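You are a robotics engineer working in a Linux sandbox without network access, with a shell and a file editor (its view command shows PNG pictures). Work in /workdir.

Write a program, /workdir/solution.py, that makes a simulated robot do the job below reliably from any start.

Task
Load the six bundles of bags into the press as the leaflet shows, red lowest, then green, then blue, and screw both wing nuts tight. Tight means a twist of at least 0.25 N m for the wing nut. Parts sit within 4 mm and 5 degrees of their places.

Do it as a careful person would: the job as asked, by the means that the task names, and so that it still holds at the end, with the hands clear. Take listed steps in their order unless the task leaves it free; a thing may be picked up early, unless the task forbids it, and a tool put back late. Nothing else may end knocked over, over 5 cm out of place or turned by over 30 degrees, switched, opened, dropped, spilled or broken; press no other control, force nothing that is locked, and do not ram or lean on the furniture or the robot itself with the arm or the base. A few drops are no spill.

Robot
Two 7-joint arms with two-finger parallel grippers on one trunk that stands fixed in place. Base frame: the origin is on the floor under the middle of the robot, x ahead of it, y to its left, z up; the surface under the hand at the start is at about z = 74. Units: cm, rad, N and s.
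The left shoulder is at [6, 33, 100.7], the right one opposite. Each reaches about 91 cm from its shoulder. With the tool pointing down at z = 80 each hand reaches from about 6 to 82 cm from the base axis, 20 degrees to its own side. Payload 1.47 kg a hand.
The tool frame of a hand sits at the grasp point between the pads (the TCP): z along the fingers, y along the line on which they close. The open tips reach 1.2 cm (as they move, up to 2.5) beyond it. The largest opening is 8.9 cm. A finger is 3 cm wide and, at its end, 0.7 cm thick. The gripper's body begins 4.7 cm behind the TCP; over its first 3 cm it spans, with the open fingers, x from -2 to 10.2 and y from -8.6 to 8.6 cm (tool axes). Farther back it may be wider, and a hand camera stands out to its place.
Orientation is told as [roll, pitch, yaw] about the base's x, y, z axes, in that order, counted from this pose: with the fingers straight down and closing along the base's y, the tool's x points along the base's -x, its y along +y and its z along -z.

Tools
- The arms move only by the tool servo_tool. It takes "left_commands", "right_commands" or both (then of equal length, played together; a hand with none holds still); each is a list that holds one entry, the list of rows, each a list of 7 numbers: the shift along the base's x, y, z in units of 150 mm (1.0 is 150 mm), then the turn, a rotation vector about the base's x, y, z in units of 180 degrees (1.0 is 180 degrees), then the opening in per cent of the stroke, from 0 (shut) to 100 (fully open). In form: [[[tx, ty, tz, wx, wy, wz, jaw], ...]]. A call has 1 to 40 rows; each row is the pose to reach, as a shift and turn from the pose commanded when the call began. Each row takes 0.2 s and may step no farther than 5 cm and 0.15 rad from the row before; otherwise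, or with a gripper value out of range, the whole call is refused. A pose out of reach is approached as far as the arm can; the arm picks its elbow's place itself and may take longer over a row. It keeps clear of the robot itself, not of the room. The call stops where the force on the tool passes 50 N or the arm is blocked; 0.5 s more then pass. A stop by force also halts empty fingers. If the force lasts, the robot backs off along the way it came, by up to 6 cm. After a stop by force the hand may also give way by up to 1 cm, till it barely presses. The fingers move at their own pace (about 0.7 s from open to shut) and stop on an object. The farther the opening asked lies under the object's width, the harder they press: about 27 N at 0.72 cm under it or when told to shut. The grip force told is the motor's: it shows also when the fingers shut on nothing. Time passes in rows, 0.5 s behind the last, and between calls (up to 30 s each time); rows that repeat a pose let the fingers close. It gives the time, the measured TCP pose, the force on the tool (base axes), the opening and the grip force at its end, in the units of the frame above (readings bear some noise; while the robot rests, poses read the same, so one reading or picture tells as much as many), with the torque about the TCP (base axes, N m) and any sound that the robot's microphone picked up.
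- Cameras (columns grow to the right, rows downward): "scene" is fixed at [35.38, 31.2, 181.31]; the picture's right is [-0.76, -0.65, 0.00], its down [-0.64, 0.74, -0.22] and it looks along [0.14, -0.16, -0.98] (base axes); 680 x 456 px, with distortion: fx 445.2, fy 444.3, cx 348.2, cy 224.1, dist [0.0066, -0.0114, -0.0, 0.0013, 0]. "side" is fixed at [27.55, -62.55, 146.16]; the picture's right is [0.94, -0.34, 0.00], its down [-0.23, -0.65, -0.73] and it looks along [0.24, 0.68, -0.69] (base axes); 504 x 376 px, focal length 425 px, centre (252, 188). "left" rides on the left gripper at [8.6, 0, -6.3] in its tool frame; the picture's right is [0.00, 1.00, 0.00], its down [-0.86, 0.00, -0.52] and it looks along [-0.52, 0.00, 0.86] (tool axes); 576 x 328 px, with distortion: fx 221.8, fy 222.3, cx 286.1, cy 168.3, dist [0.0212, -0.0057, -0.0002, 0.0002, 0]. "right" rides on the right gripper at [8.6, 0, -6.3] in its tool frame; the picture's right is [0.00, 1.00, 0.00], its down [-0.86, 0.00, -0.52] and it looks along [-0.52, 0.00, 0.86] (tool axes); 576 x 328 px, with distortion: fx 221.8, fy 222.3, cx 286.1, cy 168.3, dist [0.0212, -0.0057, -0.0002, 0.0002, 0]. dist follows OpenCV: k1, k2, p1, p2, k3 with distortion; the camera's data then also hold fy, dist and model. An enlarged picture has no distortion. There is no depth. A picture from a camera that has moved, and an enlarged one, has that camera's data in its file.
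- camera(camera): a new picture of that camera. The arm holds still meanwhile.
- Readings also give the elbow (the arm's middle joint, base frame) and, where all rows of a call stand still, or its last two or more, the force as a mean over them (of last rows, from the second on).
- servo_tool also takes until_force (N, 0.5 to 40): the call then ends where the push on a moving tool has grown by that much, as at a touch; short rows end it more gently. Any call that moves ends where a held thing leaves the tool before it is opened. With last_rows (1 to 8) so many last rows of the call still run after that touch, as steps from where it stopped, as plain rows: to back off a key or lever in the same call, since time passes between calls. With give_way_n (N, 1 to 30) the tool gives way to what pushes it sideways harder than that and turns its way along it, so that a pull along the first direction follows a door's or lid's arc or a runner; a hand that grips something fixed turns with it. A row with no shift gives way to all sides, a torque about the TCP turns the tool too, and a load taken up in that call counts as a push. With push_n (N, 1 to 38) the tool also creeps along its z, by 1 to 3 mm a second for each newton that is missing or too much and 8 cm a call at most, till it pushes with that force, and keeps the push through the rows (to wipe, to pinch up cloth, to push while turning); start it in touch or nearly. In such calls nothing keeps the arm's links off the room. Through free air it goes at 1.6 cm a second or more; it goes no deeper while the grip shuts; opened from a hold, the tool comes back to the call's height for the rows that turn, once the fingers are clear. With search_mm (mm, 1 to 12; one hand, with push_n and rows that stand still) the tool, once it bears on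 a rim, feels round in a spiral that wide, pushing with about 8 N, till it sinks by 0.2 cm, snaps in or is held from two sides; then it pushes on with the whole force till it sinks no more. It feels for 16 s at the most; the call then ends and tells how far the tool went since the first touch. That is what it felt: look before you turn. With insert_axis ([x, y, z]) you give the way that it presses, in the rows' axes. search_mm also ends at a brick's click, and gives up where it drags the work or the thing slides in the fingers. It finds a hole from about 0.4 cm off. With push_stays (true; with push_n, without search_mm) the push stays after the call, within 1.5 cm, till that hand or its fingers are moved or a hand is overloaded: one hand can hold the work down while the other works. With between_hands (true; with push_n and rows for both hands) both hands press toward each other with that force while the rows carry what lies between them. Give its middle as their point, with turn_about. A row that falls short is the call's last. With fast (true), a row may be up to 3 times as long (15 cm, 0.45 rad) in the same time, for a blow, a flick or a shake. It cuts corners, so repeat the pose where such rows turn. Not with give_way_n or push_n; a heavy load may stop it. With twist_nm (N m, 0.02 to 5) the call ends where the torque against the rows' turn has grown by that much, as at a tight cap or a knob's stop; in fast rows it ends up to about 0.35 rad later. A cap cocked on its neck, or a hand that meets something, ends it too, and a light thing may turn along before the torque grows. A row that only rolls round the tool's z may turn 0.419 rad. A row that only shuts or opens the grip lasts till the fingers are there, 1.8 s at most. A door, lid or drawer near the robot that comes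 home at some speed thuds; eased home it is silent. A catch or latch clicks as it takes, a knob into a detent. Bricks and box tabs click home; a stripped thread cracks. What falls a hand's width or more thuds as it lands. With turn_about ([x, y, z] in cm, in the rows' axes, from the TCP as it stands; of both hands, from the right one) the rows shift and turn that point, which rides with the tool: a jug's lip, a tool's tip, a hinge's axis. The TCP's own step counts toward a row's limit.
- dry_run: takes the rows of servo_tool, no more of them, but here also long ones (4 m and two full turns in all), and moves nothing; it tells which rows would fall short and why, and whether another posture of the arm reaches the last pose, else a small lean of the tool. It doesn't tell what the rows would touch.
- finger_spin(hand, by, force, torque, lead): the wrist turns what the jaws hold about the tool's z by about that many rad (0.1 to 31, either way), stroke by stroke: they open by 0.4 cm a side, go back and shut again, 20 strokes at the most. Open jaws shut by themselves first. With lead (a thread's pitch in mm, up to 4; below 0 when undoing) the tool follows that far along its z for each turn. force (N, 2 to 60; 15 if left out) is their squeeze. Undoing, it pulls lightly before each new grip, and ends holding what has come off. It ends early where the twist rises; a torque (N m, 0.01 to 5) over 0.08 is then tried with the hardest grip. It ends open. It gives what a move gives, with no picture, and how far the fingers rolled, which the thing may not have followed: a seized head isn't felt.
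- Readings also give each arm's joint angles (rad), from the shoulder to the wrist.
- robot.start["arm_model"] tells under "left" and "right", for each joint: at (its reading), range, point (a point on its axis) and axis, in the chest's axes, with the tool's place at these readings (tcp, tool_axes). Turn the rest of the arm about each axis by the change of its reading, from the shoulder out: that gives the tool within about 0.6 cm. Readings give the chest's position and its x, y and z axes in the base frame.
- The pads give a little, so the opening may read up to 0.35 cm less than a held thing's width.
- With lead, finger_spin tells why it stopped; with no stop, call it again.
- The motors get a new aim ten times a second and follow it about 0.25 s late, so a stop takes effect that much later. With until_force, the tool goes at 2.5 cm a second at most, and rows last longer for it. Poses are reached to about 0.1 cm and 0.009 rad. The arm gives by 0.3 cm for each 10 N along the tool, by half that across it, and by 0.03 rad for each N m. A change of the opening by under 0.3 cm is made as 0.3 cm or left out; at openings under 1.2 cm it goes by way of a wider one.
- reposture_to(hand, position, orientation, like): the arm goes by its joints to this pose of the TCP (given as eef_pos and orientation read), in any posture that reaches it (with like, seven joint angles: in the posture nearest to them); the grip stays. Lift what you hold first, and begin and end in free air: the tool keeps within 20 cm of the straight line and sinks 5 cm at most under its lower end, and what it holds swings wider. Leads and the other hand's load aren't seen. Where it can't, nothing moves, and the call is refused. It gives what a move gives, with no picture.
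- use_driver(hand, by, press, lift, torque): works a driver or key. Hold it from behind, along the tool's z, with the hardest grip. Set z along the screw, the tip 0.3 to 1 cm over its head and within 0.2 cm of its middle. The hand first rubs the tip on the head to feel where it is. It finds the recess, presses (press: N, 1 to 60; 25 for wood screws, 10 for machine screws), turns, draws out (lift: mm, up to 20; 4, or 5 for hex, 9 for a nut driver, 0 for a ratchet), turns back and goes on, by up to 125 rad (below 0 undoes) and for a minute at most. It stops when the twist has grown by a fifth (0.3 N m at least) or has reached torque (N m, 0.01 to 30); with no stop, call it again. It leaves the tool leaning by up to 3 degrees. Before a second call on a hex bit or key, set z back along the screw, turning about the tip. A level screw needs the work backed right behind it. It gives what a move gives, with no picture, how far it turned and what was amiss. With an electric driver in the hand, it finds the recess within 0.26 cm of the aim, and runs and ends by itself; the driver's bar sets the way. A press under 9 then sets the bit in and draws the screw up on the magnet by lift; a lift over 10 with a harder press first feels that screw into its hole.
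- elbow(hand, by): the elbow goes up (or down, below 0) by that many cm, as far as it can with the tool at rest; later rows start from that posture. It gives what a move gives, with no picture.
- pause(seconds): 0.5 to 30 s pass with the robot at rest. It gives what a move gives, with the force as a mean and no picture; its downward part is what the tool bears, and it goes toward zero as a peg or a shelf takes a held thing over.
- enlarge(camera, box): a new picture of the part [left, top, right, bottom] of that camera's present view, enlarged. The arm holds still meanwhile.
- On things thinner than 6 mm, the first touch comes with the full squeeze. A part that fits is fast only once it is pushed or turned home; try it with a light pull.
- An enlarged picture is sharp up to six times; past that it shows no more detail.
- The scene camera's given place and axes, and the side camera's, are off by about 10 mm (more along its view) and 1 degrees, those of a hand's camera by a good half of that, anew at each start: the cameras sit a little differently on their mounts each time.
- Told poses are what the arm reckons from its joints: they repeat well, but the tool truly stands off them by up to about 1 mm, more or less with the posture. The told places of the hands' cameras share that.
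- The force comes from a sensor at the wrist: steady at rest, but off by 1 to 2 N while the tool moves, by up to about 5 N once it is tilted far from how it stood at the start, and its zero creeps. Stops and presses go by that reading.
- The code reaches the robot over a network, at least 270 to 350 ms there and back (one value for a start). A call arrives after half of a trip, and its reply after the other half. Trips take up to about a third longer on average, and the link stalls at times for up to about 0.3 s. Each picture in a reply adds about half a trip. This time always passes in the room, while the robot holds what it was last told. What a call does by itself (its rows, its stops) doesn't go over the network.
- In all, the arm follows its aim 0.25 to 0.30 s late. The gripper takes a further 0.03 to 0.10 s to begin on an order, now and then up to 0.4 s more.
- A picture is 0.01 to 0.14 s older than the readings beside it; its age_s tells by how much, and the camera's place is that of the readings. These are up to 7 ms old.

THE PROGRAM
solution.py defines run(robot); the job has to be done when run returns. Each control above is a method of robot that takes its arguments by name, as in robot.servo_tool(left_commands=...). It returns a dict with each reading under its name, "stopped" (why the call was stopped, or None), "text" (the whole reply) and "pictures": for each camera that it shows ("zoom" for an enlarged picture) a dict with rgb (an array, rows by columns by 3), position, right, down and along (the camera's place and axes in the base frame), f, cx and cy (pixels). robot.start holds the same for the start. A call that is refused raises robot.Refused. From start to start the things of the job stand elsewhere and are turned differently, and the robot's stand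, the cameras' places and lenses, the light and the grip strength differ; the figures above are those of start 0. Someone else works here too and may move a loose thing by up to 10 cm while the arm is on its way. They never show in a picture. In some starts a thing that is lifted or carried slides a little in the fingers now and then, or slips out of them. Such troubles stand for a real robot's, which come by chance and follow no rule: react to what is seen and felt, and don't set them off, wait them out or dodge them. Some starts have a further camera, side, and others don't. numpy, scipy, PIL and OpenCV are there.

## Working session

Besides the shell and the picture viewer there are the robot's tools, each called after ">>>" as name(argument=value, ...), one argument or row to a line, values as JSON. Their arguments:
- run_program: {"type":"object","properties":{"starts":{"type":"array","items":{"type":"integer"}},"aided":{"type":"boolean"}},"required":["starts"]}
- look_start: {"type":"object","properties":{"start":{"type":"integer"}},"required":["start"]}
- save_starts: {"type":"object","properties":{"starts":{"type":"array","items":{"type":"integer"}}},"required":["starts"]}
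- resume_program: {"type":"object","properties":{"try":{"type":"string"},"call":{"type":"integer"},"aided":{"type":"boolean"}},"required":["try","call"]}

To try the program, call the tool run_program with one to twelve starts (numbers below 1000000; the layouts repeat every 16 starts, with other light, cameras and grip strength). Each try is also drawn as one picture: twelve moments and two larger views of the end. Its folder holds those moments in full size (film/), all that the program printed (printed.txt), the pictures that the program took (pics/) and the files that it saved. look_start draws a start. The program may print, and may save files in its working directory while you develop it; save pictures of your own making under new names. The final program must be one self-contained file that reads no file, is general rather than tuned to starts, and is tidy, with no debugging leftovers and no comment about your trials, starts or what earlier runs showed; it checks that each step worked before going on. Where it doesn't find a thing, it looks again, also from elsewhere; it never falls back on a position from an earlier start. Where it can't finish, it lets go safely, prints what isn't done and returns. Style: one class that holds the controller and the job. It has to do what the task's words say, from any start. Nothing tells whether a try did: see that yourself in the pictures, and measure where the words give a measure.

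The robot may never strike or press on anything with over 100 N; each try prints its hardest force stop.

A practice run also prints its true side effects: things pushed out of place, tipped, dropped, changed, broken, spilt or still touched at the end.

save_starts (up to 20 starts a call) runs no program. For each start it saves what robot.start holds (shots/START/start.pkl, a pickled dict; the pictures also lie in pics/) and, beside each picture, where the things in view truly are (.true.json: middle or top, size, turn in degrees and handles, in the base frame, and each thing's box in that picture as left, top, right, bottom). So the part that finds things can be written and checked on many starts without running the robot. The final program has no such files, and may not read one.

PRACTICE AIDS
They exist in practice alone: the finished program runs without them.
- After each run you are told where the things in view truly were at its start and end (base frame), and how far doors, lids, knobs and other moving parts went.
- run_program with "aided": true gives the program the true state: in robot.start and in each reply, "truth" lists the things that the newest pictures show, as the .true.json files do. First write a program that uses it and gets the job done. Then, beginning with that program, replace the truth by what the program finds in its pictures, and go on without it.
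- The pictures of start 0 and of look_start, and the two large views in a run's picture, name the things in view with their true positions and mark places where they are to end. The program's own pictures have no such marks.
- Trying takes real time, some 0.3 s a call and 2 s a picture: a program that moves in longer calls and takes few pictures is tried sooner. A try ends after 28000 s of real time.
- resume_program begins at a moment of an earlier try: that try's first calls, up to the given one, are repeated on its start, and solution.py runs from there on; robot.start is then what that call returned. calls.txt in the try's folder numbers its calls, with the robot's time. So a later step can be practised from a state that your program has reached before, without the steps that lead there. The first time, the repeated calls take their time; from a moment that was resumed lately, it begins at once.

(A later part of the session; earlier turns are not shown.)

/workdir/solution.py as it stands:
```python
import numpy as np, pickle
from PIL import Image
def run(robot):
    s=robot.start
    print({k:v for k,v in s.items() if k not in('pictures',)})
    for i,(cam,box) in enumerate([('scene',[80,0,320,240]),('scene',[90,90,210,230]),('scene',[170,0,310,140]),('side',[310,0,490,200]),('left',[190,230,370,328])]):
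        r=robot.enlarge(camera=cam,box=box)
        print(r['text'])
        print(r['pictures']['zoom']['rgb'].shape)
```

View /tmp/g0.png

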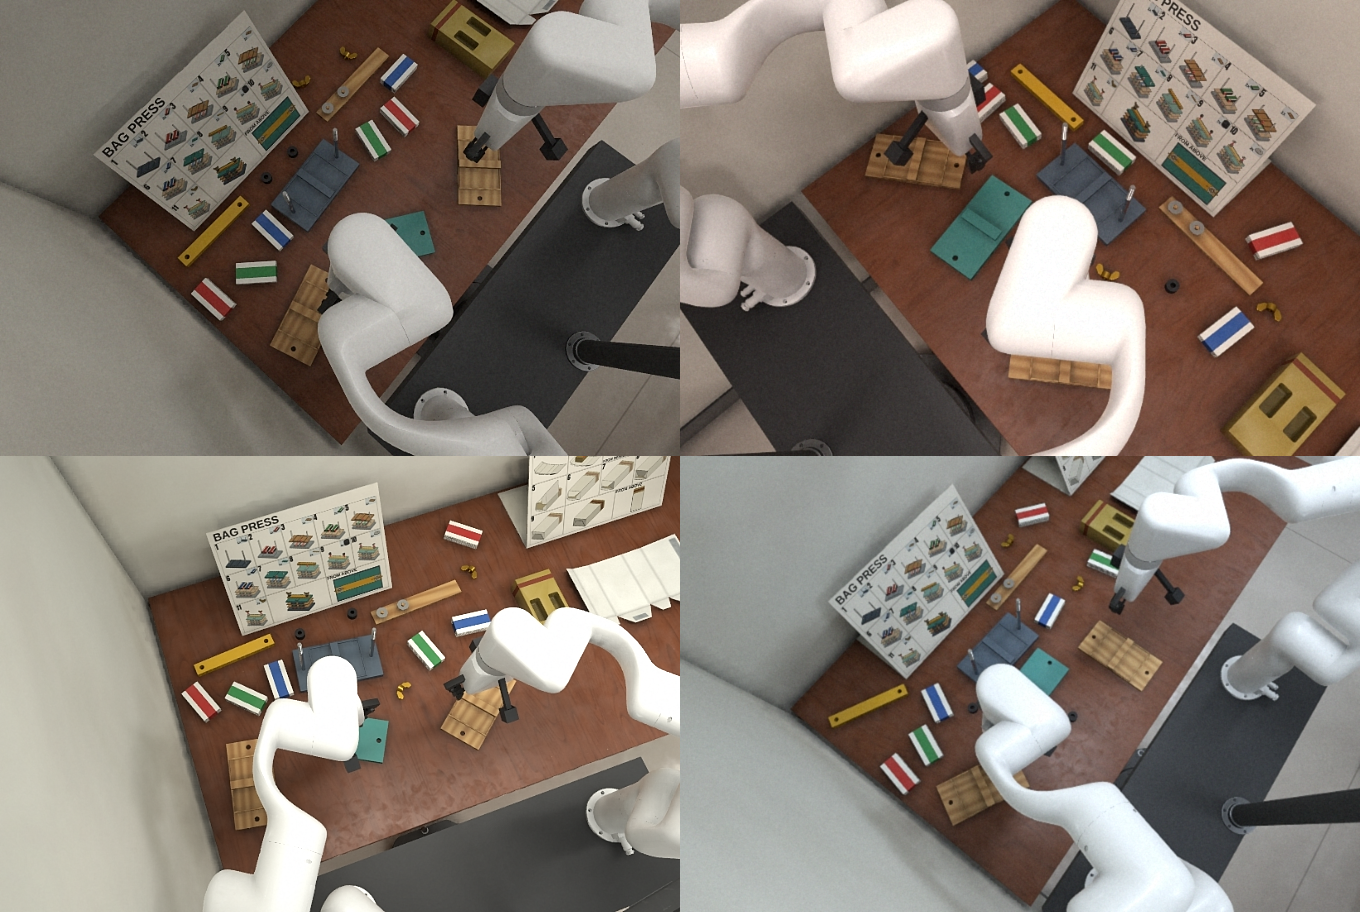

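View /tmp/g1.png

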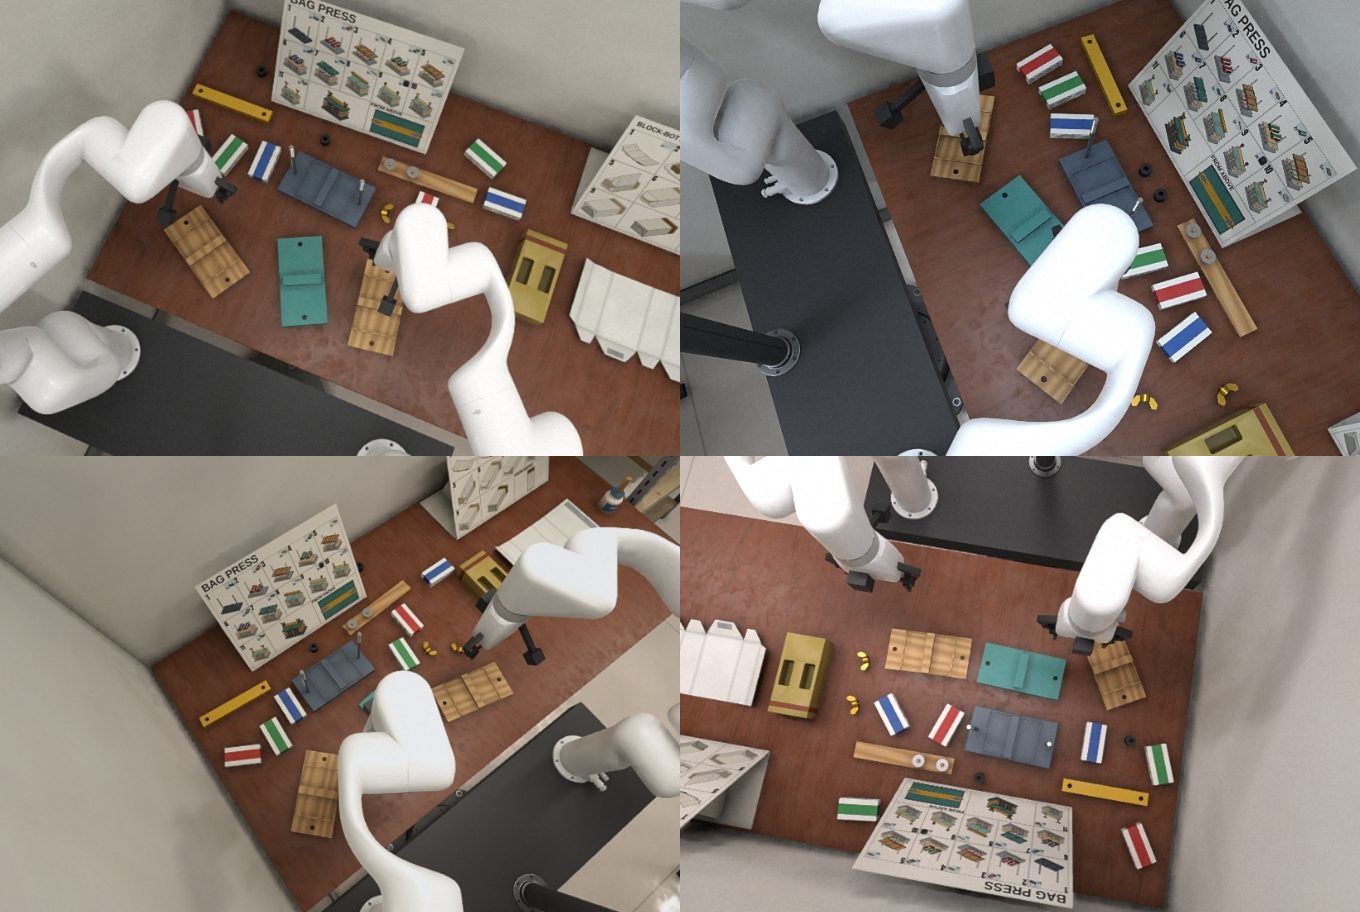

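View /tmp/g2.png

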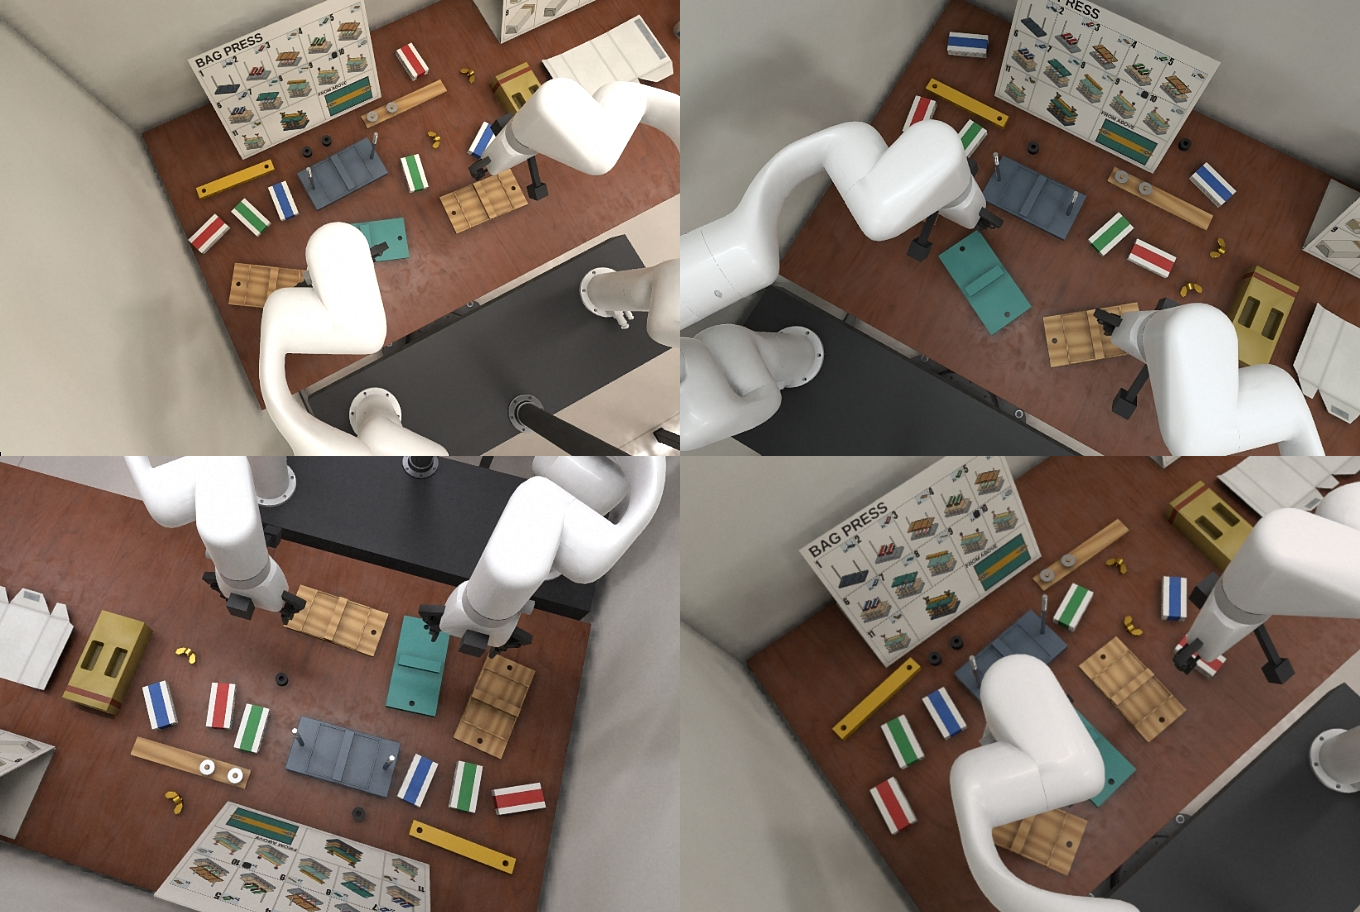

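View /tmp/g3.png

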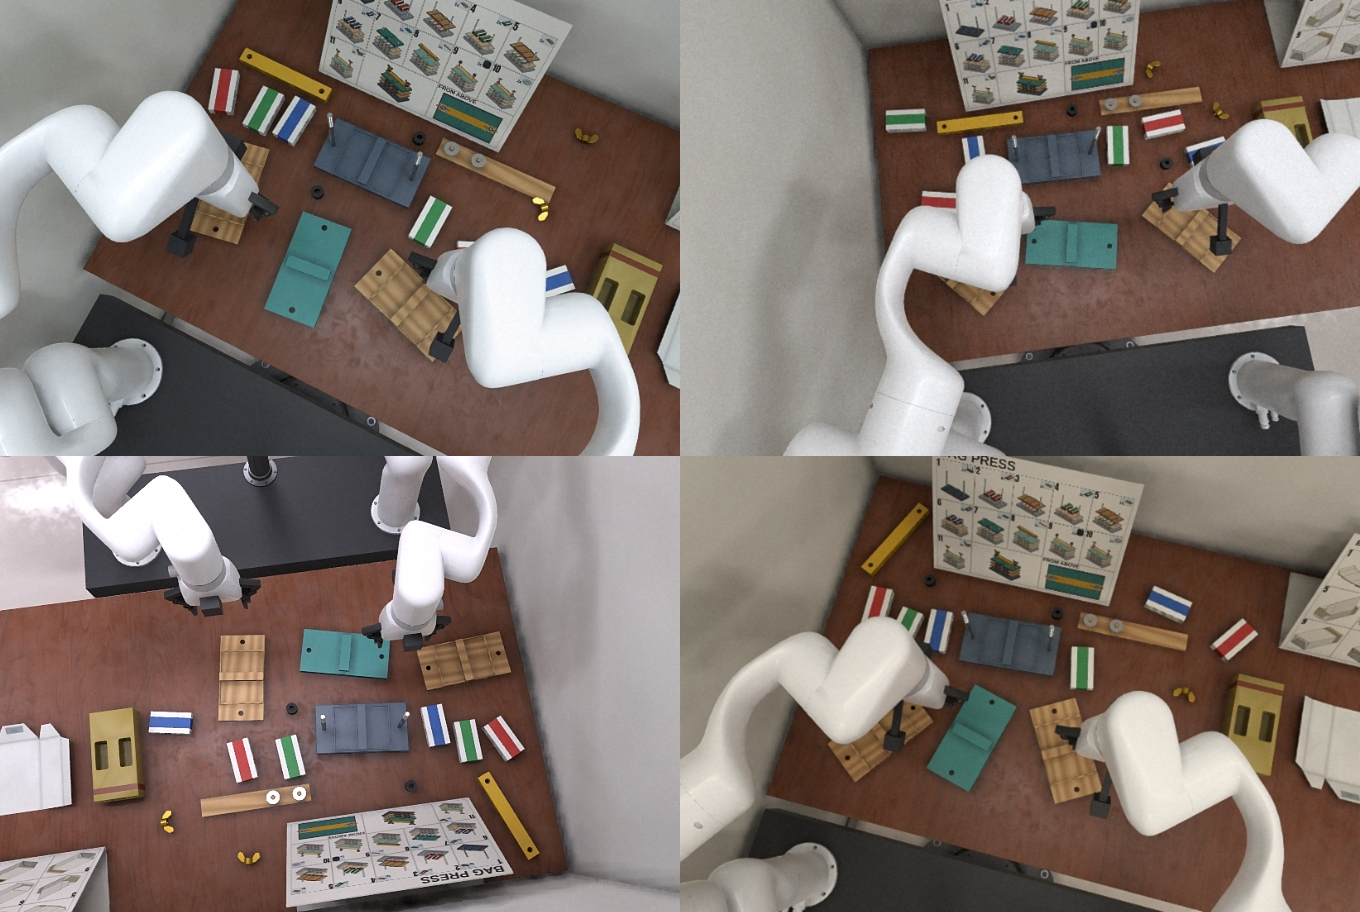

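```bash
mkdir -p /workdir/dev; cd /workdir; cat > dev/lib0.py <<'EOF'
import numpy as np, pickle, cv2
from scipy.spatial.transform import Rotation as Rot
R0=np.diag([-1.,1,-1])
def rot(ax,deg): return Rot.from_euler(ax,deg,degrees=True).as_matrix()
def tool(yaw=0,tilt=0):
    "yaw about z; tilt>0 swings the fingers toward the camera side (camera rises)"
    return rot('z',yaw)@rot('y',tilt)@R0
class X:
    def __init__(s,robot):
        s.r=robot; s.last=robot.start; s.jaw={h:min(100,robot.start[h+'_finger_gap']/8.88*100) for h in('left','right')}; s.log=[]
    def pose(s,h):
        return np.array(s.last[h+'_eef_pos']),Rot.from_euler('xyz',s.last[h+'_orientation']).as_matrix()@R0
    def show(s,h,tag=''):
        L=s.last
        print(tag,'t',L['time_s'],L[h+'_eef_pos'],L[h+'_orientation'],'F',L[h+'_ft_force'],'T',L[h+'_ft_torque'],'gap',L[h+'_finger_gap'],L[h+'_grip_force'],'q',L[h+'_joint angles'],L['stopped'])
    def move(s,h,p=None,R=None,gap=None,step=4.0,ang=0.14,hold=0,**kw):
        p0,Ra=s.pose(h)
        p=p0 if p is None else np.array(p,float); R=Ra if R is None else R
        if gap is not None: s.jaw[h]=float(np.clip(gap/8.88*100,0,100))
        d=p-p0; w=Rot.from_matrix(R@Ra.T).as_rotvec()
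        n=int(max(1,np.ceil(np.linalg.norm(d)/step),np.ceil(np.linalg.norm(w)/ang)))
        k=0
        while k<n:
            m=min(40-hold,n-k)
            rows=[[*(d*(i+1)/n/15),*(w*(i+1)/n/np.pi),s.jaw[h]] for i in range(m)]
            k+=m
            if k==n: rows+= [rows[-1]]*hold
            s.last=s.r.servo_tool(**{h+'_commands':[[list(map(float,r)) for r in rows]]},**kw)
            if s.last['stopped']: break
        return s.last
    def rel(s,h,d,**kw): return s.move(h,s.pose(h)[0]+np.array(d,float),**kw)
    def keep(s,name,pic):
        s.log.append((name,pic,{k:v for k,v in s.last.items() if k!='pictures'}))
        cv2.imwrite(name+'.png',pic['rgb'][:,:,::-1])
        return pic
    def cam(s,c,name):
        return s.keep(name,s.r.camera(camera=c)['pictures'][c])
    def zoom(s,c,box,name):
        return s.keep(name,s.r.enlarge(camera=c,box=[int(b) for b in box])['pictures']['zoom'])
    def zoomat(s,c,P,k,name,ref=None):
        pic=ref or s.r.camera(camera=c)['pictures'][c]
        d=np.array(P)-pic['position']; z=d@pic['along']
        u=pic['cx']+pic['f']*(d@pic['right'])/z; v=pic['cy']+pic['f']*(d@pic['down'])/z
        H,W=pic['rgb'].shape[:2]; w,hh=W/k/2,H/k/2
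        u=np.clip(u,w,W-w); v=np.clip(v,hh,H-hh)
        return s.zoom(c,[u-w,v-hh,u+w,v+hh],name)
    def save(s): pickle.dump(s.log,open('log.pkl','wb'))
EOF
cat > dev/e1.py <<'EOF'
def run(robot):
    x=X(robot)
    r=x.move('left',[62,20,104],tool(0,-15)); print(r['text']); print(list(r), list(r['pictures']))
    p=x.cam('left','a0')
    x.move('left',[66,20,106],tool(0,-35)); x.show('left')
    p=x.cam('left','a1')
    k=0
    for P in [(81,26,80),(81,12,80),(81,0,80),(85,28,88),(85,14,88),(85,2,88),(90,28,96),(90,14,96),(90,2,96)]:
        x.zoomat('left',P,4,f'l{k}',p); k+=1
    x.move('left',[52,11,100],tool(0,0)); x.show('left')
    p=x.cam('left','a2')
    x.zoomat('left',[63.4,10.9,78],2.2,'bed',p)
    x.zoomat('left',[62.7,19,90],6,'rod',p)
    x.move('left',[38,10,88],tool(0,0)); x.show('left')
    p=x.cam('left','a3')
    x.move('left',[40,35,88],tool(0,0)); x.show('left')
    p=x.cam('left','a4')
    x.move('right',[70,-14,90],tool(0,0)); x.show('right')
    p=x.cam('right','a5')
    x.zoomat('right',[74.6,-9,76],4,'wash',p)
    x.zoomat('right',[84.9,-7.7,75],6,'nut',p)
    x.zoomat('right',[84.9,-20,75],4,'nut2',p)
    x.zoomat('right',[73.7,8.2,75],6,'buf',p)
    x.save()
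EOF
cat dev/lib0.py dev/e1.py > solution.py
```

```text
(no output)
```

>>> run_program(
  starts=[0],
  aided=true,
)

```text
start 0: the program ran to its end; ended at 25 s after 27 calls; force stops 0; side effects: none; picture: runs/003_start0/film.png
truly, at the start (base frame, cm): press bed middle [63.4, 10.9, 83.1], turned -85.0 degrees; red banded bundle middle [62.8, 47.6, 75.1], turned 90.0 degrees; red banded bundle middle [59.4, -16.8, 75.1], turned 83.0 degrees; press board middle [43.3, 35.3, 74.8], turned 105.0 degrees; green banded bundle middle [60.2, -7.4, 75.1], turned -109.0 degrees; green banded bundle middle [59.5, 36.5, 75.1], turned -46.0 degrees; press board middle [36.0, -20.0, 74.8], turned 129.0 degrees; blue banded bundle middle [63.6, 26.4, 75.1], turned -93.0 degrees; blue banded bundle middle [67.3, -26.2, 75.1], turned 0.0 degrees; top board middle [40.8, 10.2, 75.1], turned -126.0 degrees; press beam middle [74.3, 35.8, 74.8], turned -92.0 degrees; rubber buffer middle [73.9, 17.6, 74.9], turned 142.0 degrees; rubber buffer middle [73.7, 8.2, 74.9], turned 12.0 degrees; washer middle [74.6, -6.3, 75.9], turned -90.0 degrees; washer middle [74.6, -12.3, 75.9], turned -90.0 degrees; wing nut middle [84.9, -7.7, 74.9], turned 64.0 degrees
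truly, at the end (base frame, cm): press bed middle [63.4, 10.9, 83.1], turned -85.0 degrees; red banded bundle middle [62.8, 47.6, 75.1], turned 90.0 degrees; red banded bundle middle [59.4, -16.8, 75.1], turned 83.0 degrees; press board middle [43.3, 35.3, 74.8], turned 105.0 degrees; green banded bundle middle [60.2, -7.4, 75.1], turned -109.0 degrees; green banded bundle middle [59.5, 36.5, 75.1], turned -46.0 degrees; press board middle [36.0, -20.0, 74.8], turned 129.0 degrees; blue banded bundle middle [63.6, 26.4, 75.1], turned -93.0 degrees; blue banded bundle middle [67.3, -26.2, 75.1], turned 0.0 degrees; top board middle [40.8, 10.2, 75.1], turned -126.0 degrees; press beam middle [74.3, 35.8, 74.8], turned -92.0 degrees; rubber buffer middle [73.9, 17.6, 74.9], turned 142.0 degrees; rubber buffer middle [73.7, 8.2, 74.9], turned 12.0 degrees; washer middle [74.6, -6.3, 75.9], turned -90.0 degrees; washer middle [74.6, -12.3, 75.9], turned -90.0 degrees; wing nut middle [84.9, -7.7, 74.9], turned 64.0 degrees
time_s: 2.8
left_eef_pos: [62.03, 20.04, 104.06]
left_orientation: [0.002, -0.26, -0.002]
left_ft_force: [0.1, 0.0, 0.1]
left_ft_torque: [0.0, 0.02, 0.01]
left_finger_gap: 8.88
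left_grip_force: 0.1
left_joint angles: [0.543, 0.136, -0.312, 1.749, -0.023, 1.011, -2.897]
left_elbow: [14.5, 29.81, 128.98]
right_eef_pos: [37.93, -9.75, 108.27]
right_orientation: [0.0, 0.0, 0.0]
right_ft_force: [-0.3, -0.2, 0.0]
right_ft_torque: [0.04, -0.04, 0.0]
right_finger_gap: 8.88
right_grip_force: 0.1
right_joint angles: [0.836, -0.286, -0.175, 1.998, -0.051, 1.426, -2.466]
right_elbow: [4.4, -36.11, 130.31]
left joints allow a turn about the tool's z of: [0.175, -6.283]
chest position: [-0.0, -0.02, 100.72]
chest axes: [[1.0, 0.0, 0.0], [0.0, 1.0, 0.0], [0.0, 0.0, 1.0]]
['stopped', 'text', 'time_s', 'left_eef_pos', 'left_orientation', 'left_ft_force', 'left_ft_torque', 'left_finger_gap', 'left_grip_force', 'left_joint angles', 'left_elbow', 'right_eef_pos', 'right_orientation', 'right_ft_force', 'right_ft_torque', 'right_finger_gap', 'right_grip_force', 'right_joint angles', 'right_elbow', "left joints allow a turn about the tool's z of", 'chest position', 'chest axes', 'truth', 'pictures'] []
 t 5.5 [66.04, 19.96, 105.85] [-0.002, -0.609, 0.002] F [0.3, 0.4, -0.2] T [-0.05, 0.03, -0.02] gap 8.88 0.0 q [0.557, 0.066, -0.323, 1.946, -0.223, 0.55, -2.742] None
 t 12.4 [51.87, 11.0, 100.1] [-0.002, -0.007, 0.003] F [0.1, -0.1, 0.0] T [0.02, 0.01, -0.02] gap 8.88 0.1 q [0.63, 0.106, -0.192, 1.819, 0.019, 1.211, -2.705] None
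 t 16.0 [38.06, 10.03, 88.0] [0.002, 0.005, -0.003] F [0.1, 0.3, 0.1] T [-0.02, 0.01, -0.01] gap 8.88 0.0 q [0.705, -0.122, -0.084, 2.443, -0.01, 0.826, -2.517] None
 t 18.8 [40.0, 35.05, 88.02] [-0.005, -0.002, 0.002] F [-0.2, 0.3, 0.3] T [-0.04, -0.04, 0.0] gap 8.88 0.0 q [0.452, -0.358, -0.515, 2.623, -0.225, 0.843, -3.025] None
 t 22.1 [70.06, -13.94, 90.17] [0.0, 0.002, 0.0] F [0.0, 0.0, 0.5] T [0.0, -0.01, 0.01] gap 8.88 0.1 q [0.464, 0.798, -0.302, 1.1, 0.225, 1.276, -2.958] None
```

```bash
cd /workdir; ls runs/003_start0; cat > dev/mont.py <<'EOF'
import sys,cv2,numpy as np
# mont.py out cols scale files...
out=sys.argv[1]; cols=int(sys.argv[2]); sc=float(sys.argv[3]); fs=sys.argv[4:]
ims=[]
for f in fs:
    flip=f.endswith('@'); f=f.rstrip('@')
    im=cv2.imread(f)
    if flip: im=im[::-1,::-1].copy()
    im=cv2.resize(im,None,fx=sc,fy=sc,interpolation=cv2.INTER_CUBIC if sc>1 else cv2.INTER_AREA)
    cv2.putText(im,f.split('/')[-1][:-4],(4,14),0,0.45,(0,255,255),1); ims.append(im)
H=max(i.shape[0] for i in ims); W=max(i.shape[1] for i in ims)
rows=(len(ims)+cols-1)//cols
M=np.zeros((rows*H,cols*W,3),np.uint8)
for k,i in enumerate(ims): M[k//cols*H:k//cols*H+i.shape[0],k%cols*W:k%cols*W+i.shape[1]]=i
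cv2.imwrite(out,M)
EOF
cd runs/003_start0; python3 ../../dev/mont.py /tmp/a.png 3 1 l6.png@ l7.png@ l8.png@ l3.png@ l4.png@ l5.png@ l0.png@ l1.png@ l2.png@; python3 ../../dev/mont.py /tmp/b.png 3 1 a2.png bed.png rod.png a3.png a4.png a5.png wash.png nut.png nut2.png buf.png a1.png
```

```text
a0.png
a1.png
a2.png
a3.png
a4.png
a5.png
bed.png
buf.png
calls.txt
film
film.png
l0.png
l1.png
l2.png
l3.png
l4.png
l5.png
l6.png
l7.png
l8.png
log.pkl
nut.png
nut2.png
pics
printed.txt
rod.png
solution.py
wash.png
```

View /tmp/a.png

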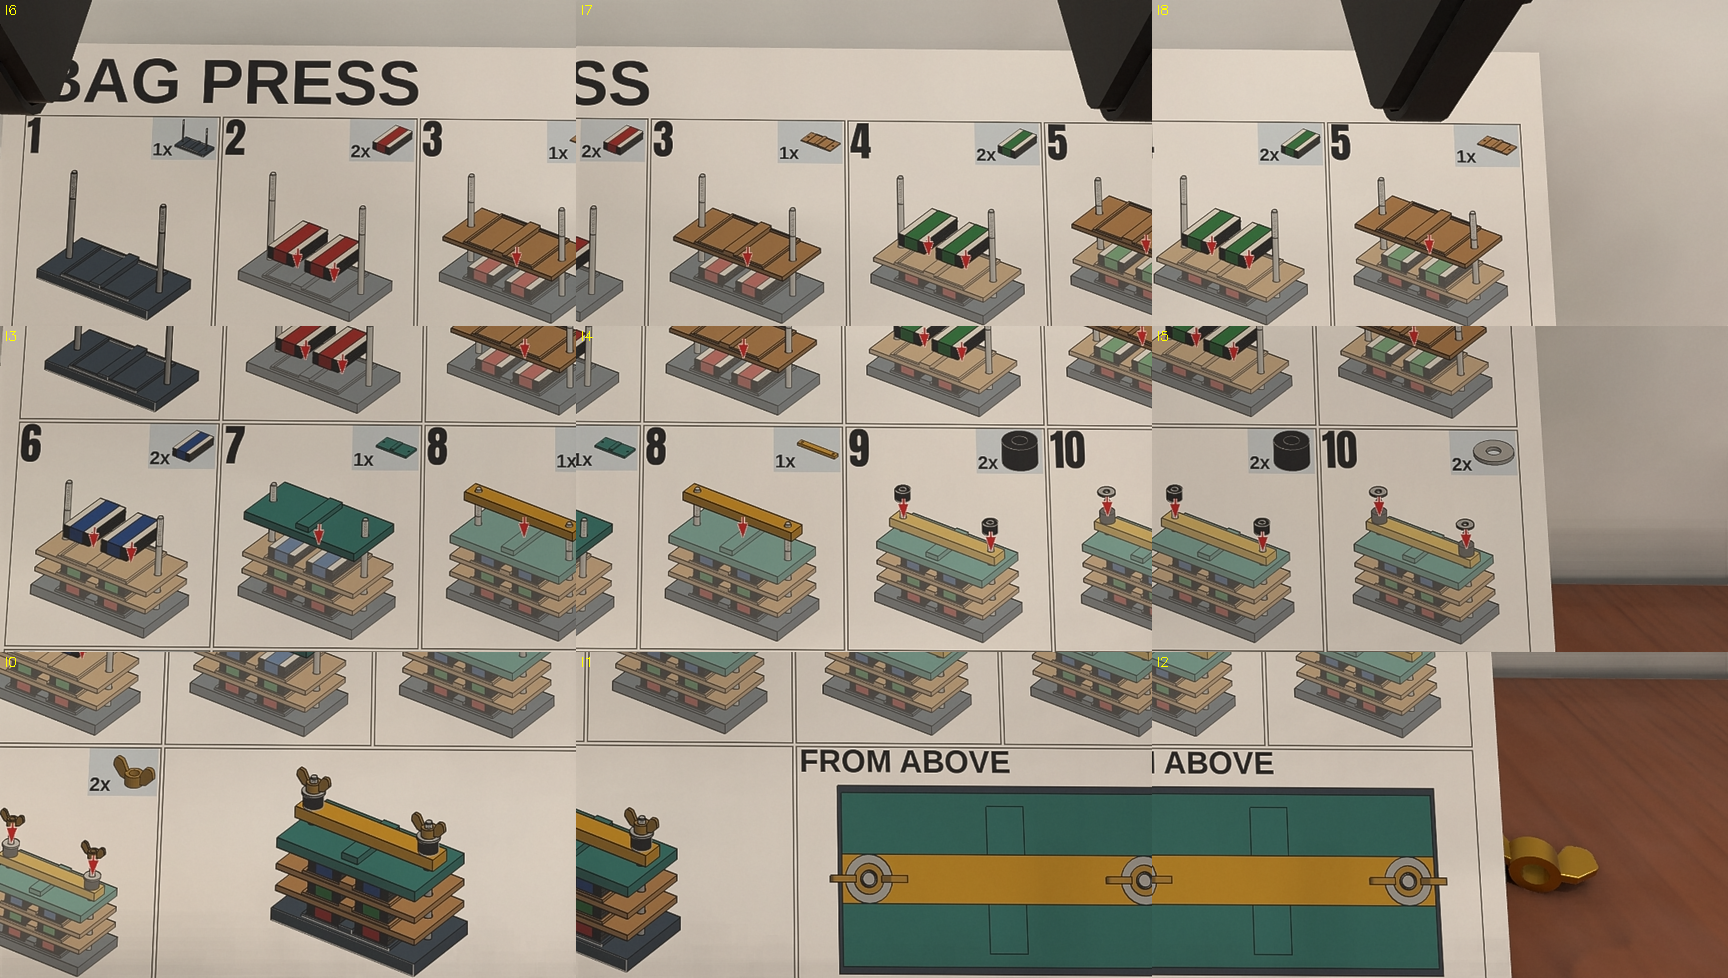

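View /tmp/b.png

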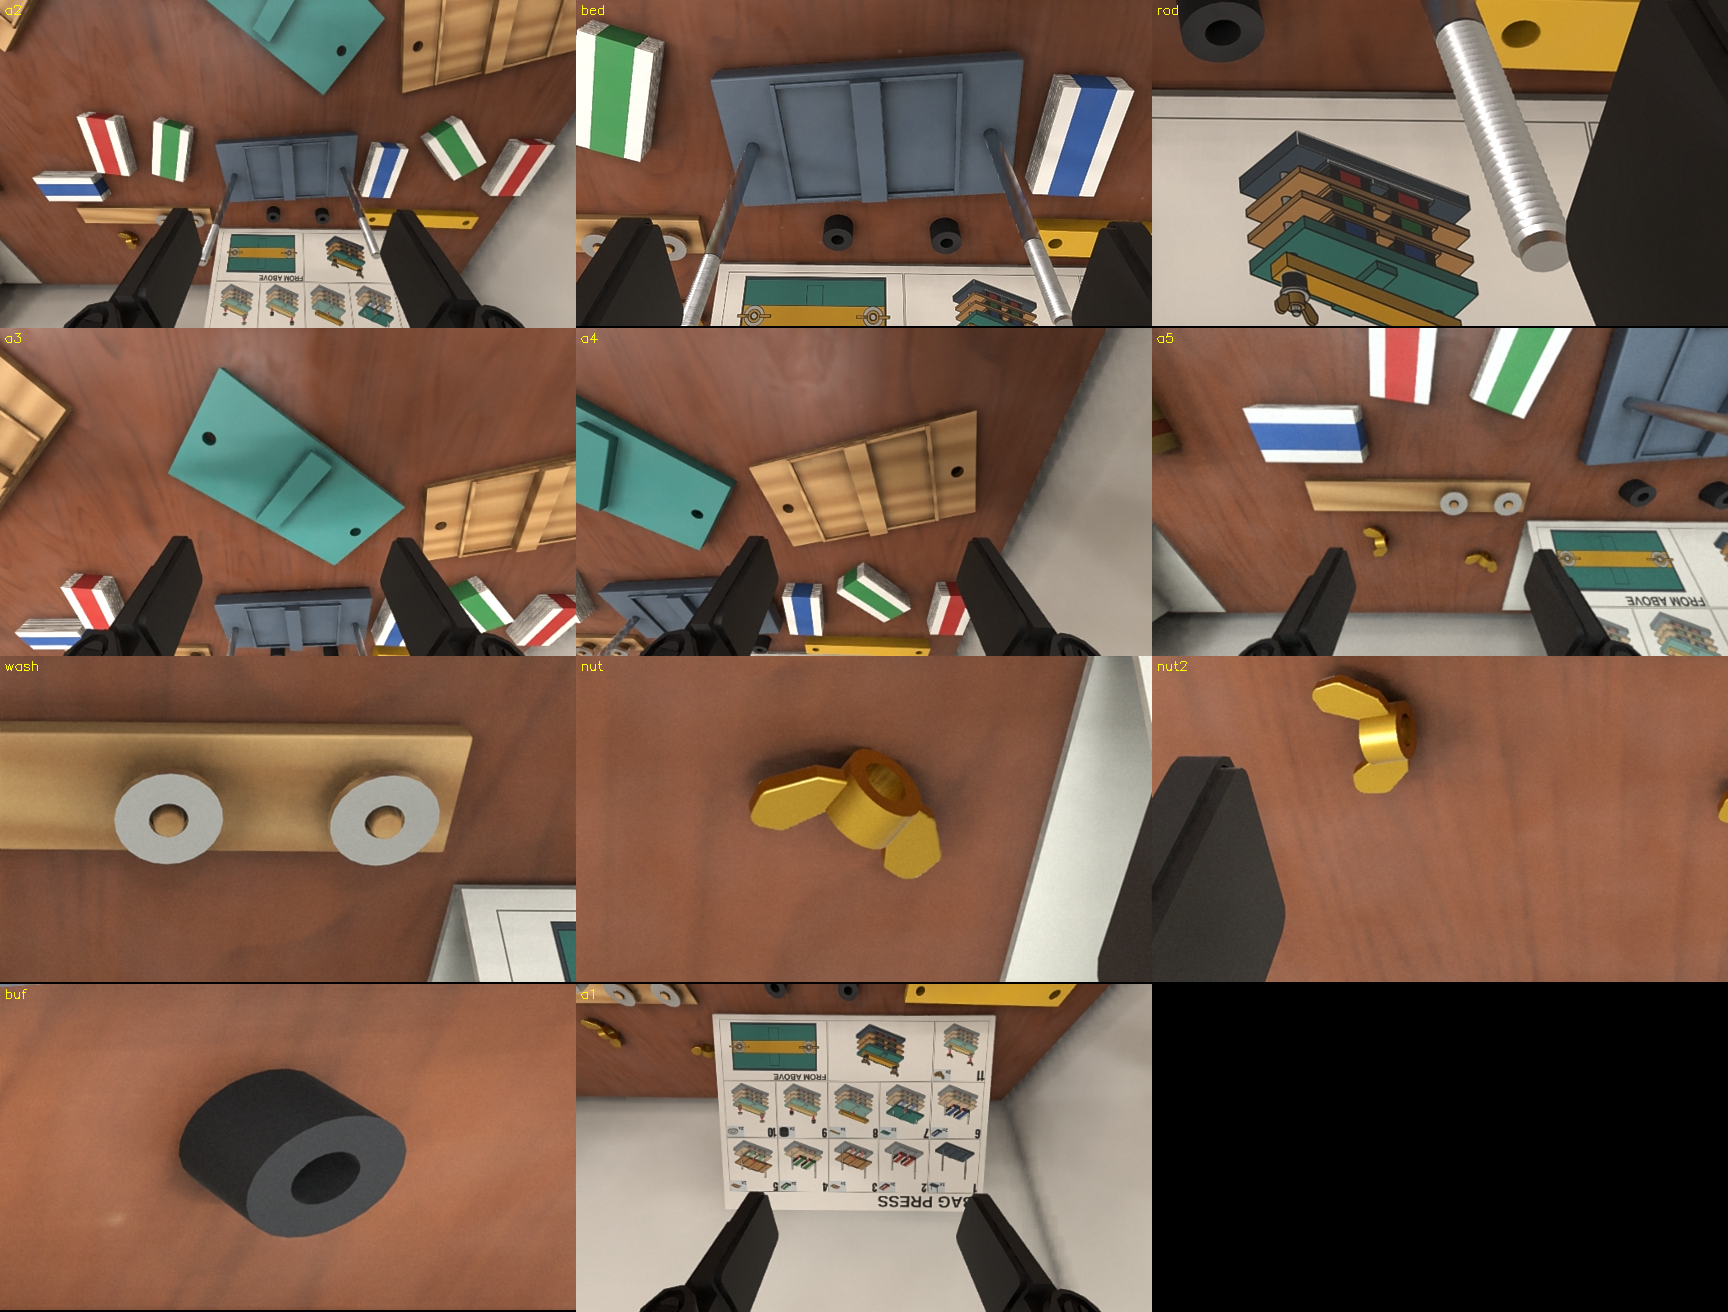

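```bash
cd /workdir; cat >> dev/lib0.py <<'EOF'
def ori(yaw,lean=0,ldir=None):
    "lean (deg) of the fingers toward azimuth ldir; default: toward the camera side"
    if ldir is None: ldir=yaw+180
    a=np.radians(ldir)
    return Rot.from_rotvec(np.radians(lean)*np.array([np.sin(a),-np.cos(a),0])).as_matrix()@rot('z',yaw)@R0
def via(x,h,p,seq,**kw):
    p0=x.pose(h)[0]; p=np.array(p,float)
    for i,R in enumerate(seq):
        x.move(h,p0+(p-p0)*(i+1)/len(seq),R,**kw)
    x.show(h)
EOF
cat > dev/e2.py <<'EOF'
def run(robot):
    x=X(robot)
    via(x,'right',[25,-45,105],[ori(-60),ori(-120)])
    side=robot.start['pictures']['side']
    P=np.array([48,5,98.])
    v=P-side['position']; v/=np.linalg.norm(v)
    el=np.degrees(np.arcsin(-v[2])); az=np.degrees(np.arctan2(v[1],v[0]))
    via(x,'left',P,[ori(45),ori(az,el,az+180)])
    for yaw in (az,az+90,az+180):
        via(x,'left',P,[ori(yaw,el,az+180)])
        c=x.pose('left'); 
        for g in ((8.88,5.5,2.0) if yaw!=az+90 else (5.5,)):
            x.move('left',gap=g,hold=5); x.show('left')
            x.zoomat('side',c[0]-c[1][:,2]*6,3.5,f'g{int(yaw-az)}_{g}',side)
        x.zoomat('side',c[0]-c[1][:,2]*15,1.6,f'w{int(yaw-az)}',side)
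    via(x,'left',[27,12,82],[ori(180)])
    for g in (8.88,7,6,5,4,3,2,1,0):
        x.move('left',[27,12,77.5],ori(180),gap=g,hold=5)
        x.cam('left',f'f{g}')
        x.rel('left',[0,0,-3],step=0.1,until_force=3); x.show('left',f'touch {g}')
        x.last=robot.pause(seconds=0.5); x.show('left')
    x.move('left',[27,12,100],ori(180),gap=8.88)
    k=0
    for p,R in [([55,11,100],ori(180,31)),([48,11,97],ori(180,50)),([63,11,99],ori(180,0)),([63,14,101],ori(90,31)),([63,20,100],ori(90,0)),([55,11,100],ori(15,0)),([50,20,100],ori(130,15)),([58,4,100],ori(250,15))]:
        via(x,'left',p,[R]); pic=x.cam('left',f'c{k}')
        x.zoomat('left',[63.4,10.9,76],2.2,f'z{k}',pic)
        for j,q in enumerate([(62.65,19.5,91),(64.15,2.3,91)]):
            x.zoomat('left',q,6,f'r{k}_{j}',pic)
        k+=1
    x.save()
EOF
cat dev/lib0.py dev/e2.py > solution.py
```

```text
(no output)
```

>>> run_program(
  starts=[0],
)

```text
start 0: the program ran to its end; ended at 150 s after 102 calls; force stops 0; side effects: none; picture: runs/004_start0/film.png
truly, at the start (base frame, cm): press bed middle [63.4, 10.9, 83.1], turned -85.0 degrees; red banded bundle middle [62.8, 47.6, 75.1], turned 90.0 degrees; red banded bundle middle [59.4, -16.8, 75.1], turned 83.0 degrees; press board middle [43.3, 35.3, 74.8], turned 105.0 degrees; green banded bundle middle [60.2, -7.4, 75.1], turned -109.0 degrees; green banded bundle middle [59.5, 36.5, 75.1], turned -46.0 degrees; press board middle [36.0, -20.0, 74.8], turned 129.0 degrees; blue banded bundle middle [63.6, 26.4, 75.1], turned -93.0 degrees; blue banded bundle middle [67.3, -26.2, 75.1], turned 0.0 degrees; top board middle [40.8, 10.2, 75.1], turned -126.0 degrees; press beam middle [74.3, 35.8, 74.8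], turned -92.0 degrees; rubber buffer middle [73.9, 17.6, 74.9], turned 142.0 degrees; rubber buffer middle [73.7, 8.2, 74.9], turned 12.0 degrees; washer middle [74.6, -6.3, 75.9], turned -90.0 degrees; washer middle [74.6, -12.3, 75.9], turned -90.0 degrees; wing nut middle [84.9, -7.7, 74.9], turned 64.0 degrees
truly, at the end (base frame, cm): press bed middle [63.4, 10.9, 83.1], turned -85.0 degrees; red banded bundle middle [62.8, 47.6, 75.1], turned 90.0 degrees; red banded bundle middle [59.4, -16.8, 75.1], turned 83.0 degrees; press board middle [43.3, 35.3, 74.8], turned 105.0 degrees; green banded bundle middle [60.2, -7.4, 75.1], turned -109.0 degrees; green banded bundle middle [59.5, 36.5, 75.1], turned -46.0 degrees; press board middle [36.0, -20.0, 74.8], turned 129.0 degrees; blue banded bundle middle [63.6, 26.4, 75.1], turned -93.0 degrees; blue banded bundle middle [67.3, -26.2, 75.1], turned 0.0 degrees; top board middle [40.8, 10.2, 75.1], turned -126.0 degrees; press beam middle [74.3, 35.8, 74.8], turned -92.0 degrees; rubber buffer middle [73.9, 17.6, 74.9], turned 142.0 degrees; rubber buffer middle [73.7, 8.2, 74.9], turned 12.0 degrees; washer middle [74.6, -6.3, 75.9], turned -90.0 degrees; washer middle [74.6, -12.3, 75.9], turned -90.0 degrees; wing nut middle [84.9, -7.7, 74.9], turned 64.0 degrees
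e row's line, as far along as the tool got
 t 96.6 [27.07, 11.97, 76.55] [0.0, 0.0, -3.135] F [-0.4, 0.2, 0.3] T [-0.03, -0.06, 0.01] gap 1.99 0.1 q [0.689, -0.091, 0.101, 2.862, 0.028, 0.37, 0.771] None
touch 1 t 102.2 [26.99, 12.09, 76.52] [0.0, 0.0, 3.139] F [-0.4, 0.4, 0.4] T [-0.05, -0.05, 0.0] gap 0.97 0.1 q [0.688, -0.094, 0.103, 2.868, 0.03, 0.368, 0.761] stopped in row 11 (left hand): the force on the tool changed by as much as was asked; the commanded pose now lies on the row's line, as far along as the tool got
 t 103.5 [26.99, 12.08, 76.52] [0.0, 0.0, 3.139] F [-0.4, 0.2, 0.0] T [-0.04, -0.05, 0.01] gap 0.97 0.1 q [0.688, -0.094, 0.103, 2.868, 0.03, 0.368, 0.761] None
touch 0 t 109.4 [27.0, 11.92, 76.47] [0.0, 0.0, 3.139] F [-0.2, 0.3, 0.2] T [-0.03, -0.02, 0.0] gap 0.0 22.1 q [0.686, -0.087, 0.106, 2.864, 0.028, 0.367, 0.764] stopped in row 13 (left hand): the force on the tool changed by as much as was asked; the commanded pose now lies on the row's line, as far along as the tool got
 t 110.8 [26.99, 11.93, 76.47] [0.0, 0.0, 3.139] F [-0.3, 0.4, 0.2] T [-0.05, -0.04, 0.0] gap 0.0 21.8 q [0.688, -0.089, 0.106, 2.864, 0.03, 0.367, 0.764] None
 t 115.5 [55.07, 10.98, 100.07] [-0.002, 0.537, -3.142] F [-0.3, 0.4, 0.2] T [-0.05, -0.01, -0.01] gap 8.88 0.1 q [0.426, -0.08, 0.052, 2.215, -0.449, 0.567, 0.806] None
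 t 119.0 [47.91, 11.06, 96.97] [0.002, 0.876, 3.138] F [-0.1, 0.7, 0.3] T [-0.03, 0.03, -0.04] gap 8.88 0.1 q [0.239, -0.297, 0.278, 2.566, -1.361, 0.328, 1.749] None
 t 123.1 [62.97, 10.89, 99.03] [0.0, -0.003, -3.14] F [-0.2, 0.0, 0.4] T [-0.01, -0.04, 0.0] gap 8.88 0.0 q [0.335, 0.492, 0.049, 1.309, -0.021, 1.342, 0.384] None
 t 128.6 [63.05, 14.09, 100.99] [-0.003, 0.541, 1.573] F [-0.1, 0.4, 0.1] T [-0.03, 0.0, 0.02] gap 8.88 0.1 q [-0.08, 0.356, 0.264, 1.571, 0.483, 1.173, -1.583] None
 t 132.1 [63.07, 20.0, 99.97] [0.006, 0.003, 1.571] F [-0.1, 0.7, 0.4] T [-0.08, -0.03, 0.01] gap 8.88 0.0 q [0.101, 0.391, 0.154, 1.438, -0.056, 1.321, -1.312] None
 t 136.9 [54.96, 10.92, 99.99] [-0.003, -0.002, 0.262] F [-0.3, 0.1, 0.2] T [0.0, -0.03, 0.0] gap 8.88 0.0 q [0.084, 0.218, 0.379, 1.693, -0.084, 1.244, -2.398] None
 t 142.6 [50.0, 20.01, 100.02] [0.002, 0.263, 2.269] F [-0.3, 0.1, 0.1] T [0.0, -0.01, 0.01] gap 8.88 0.1 q [-0.049, -0.215, 0.253, 2.229, 0.272, 0.93, -0.812] None
 t 148.4 [57.94, 4.02, 100.03] [-0.007, 0.262, -1.922] F [0.0, 0.6, 0.3] T [-0.1, 0.02, 0.0] gap 8.88 0.0 q [0.295, 0.524, 0.452, 1.286, -0.464, 1.491, 1.99] None
```

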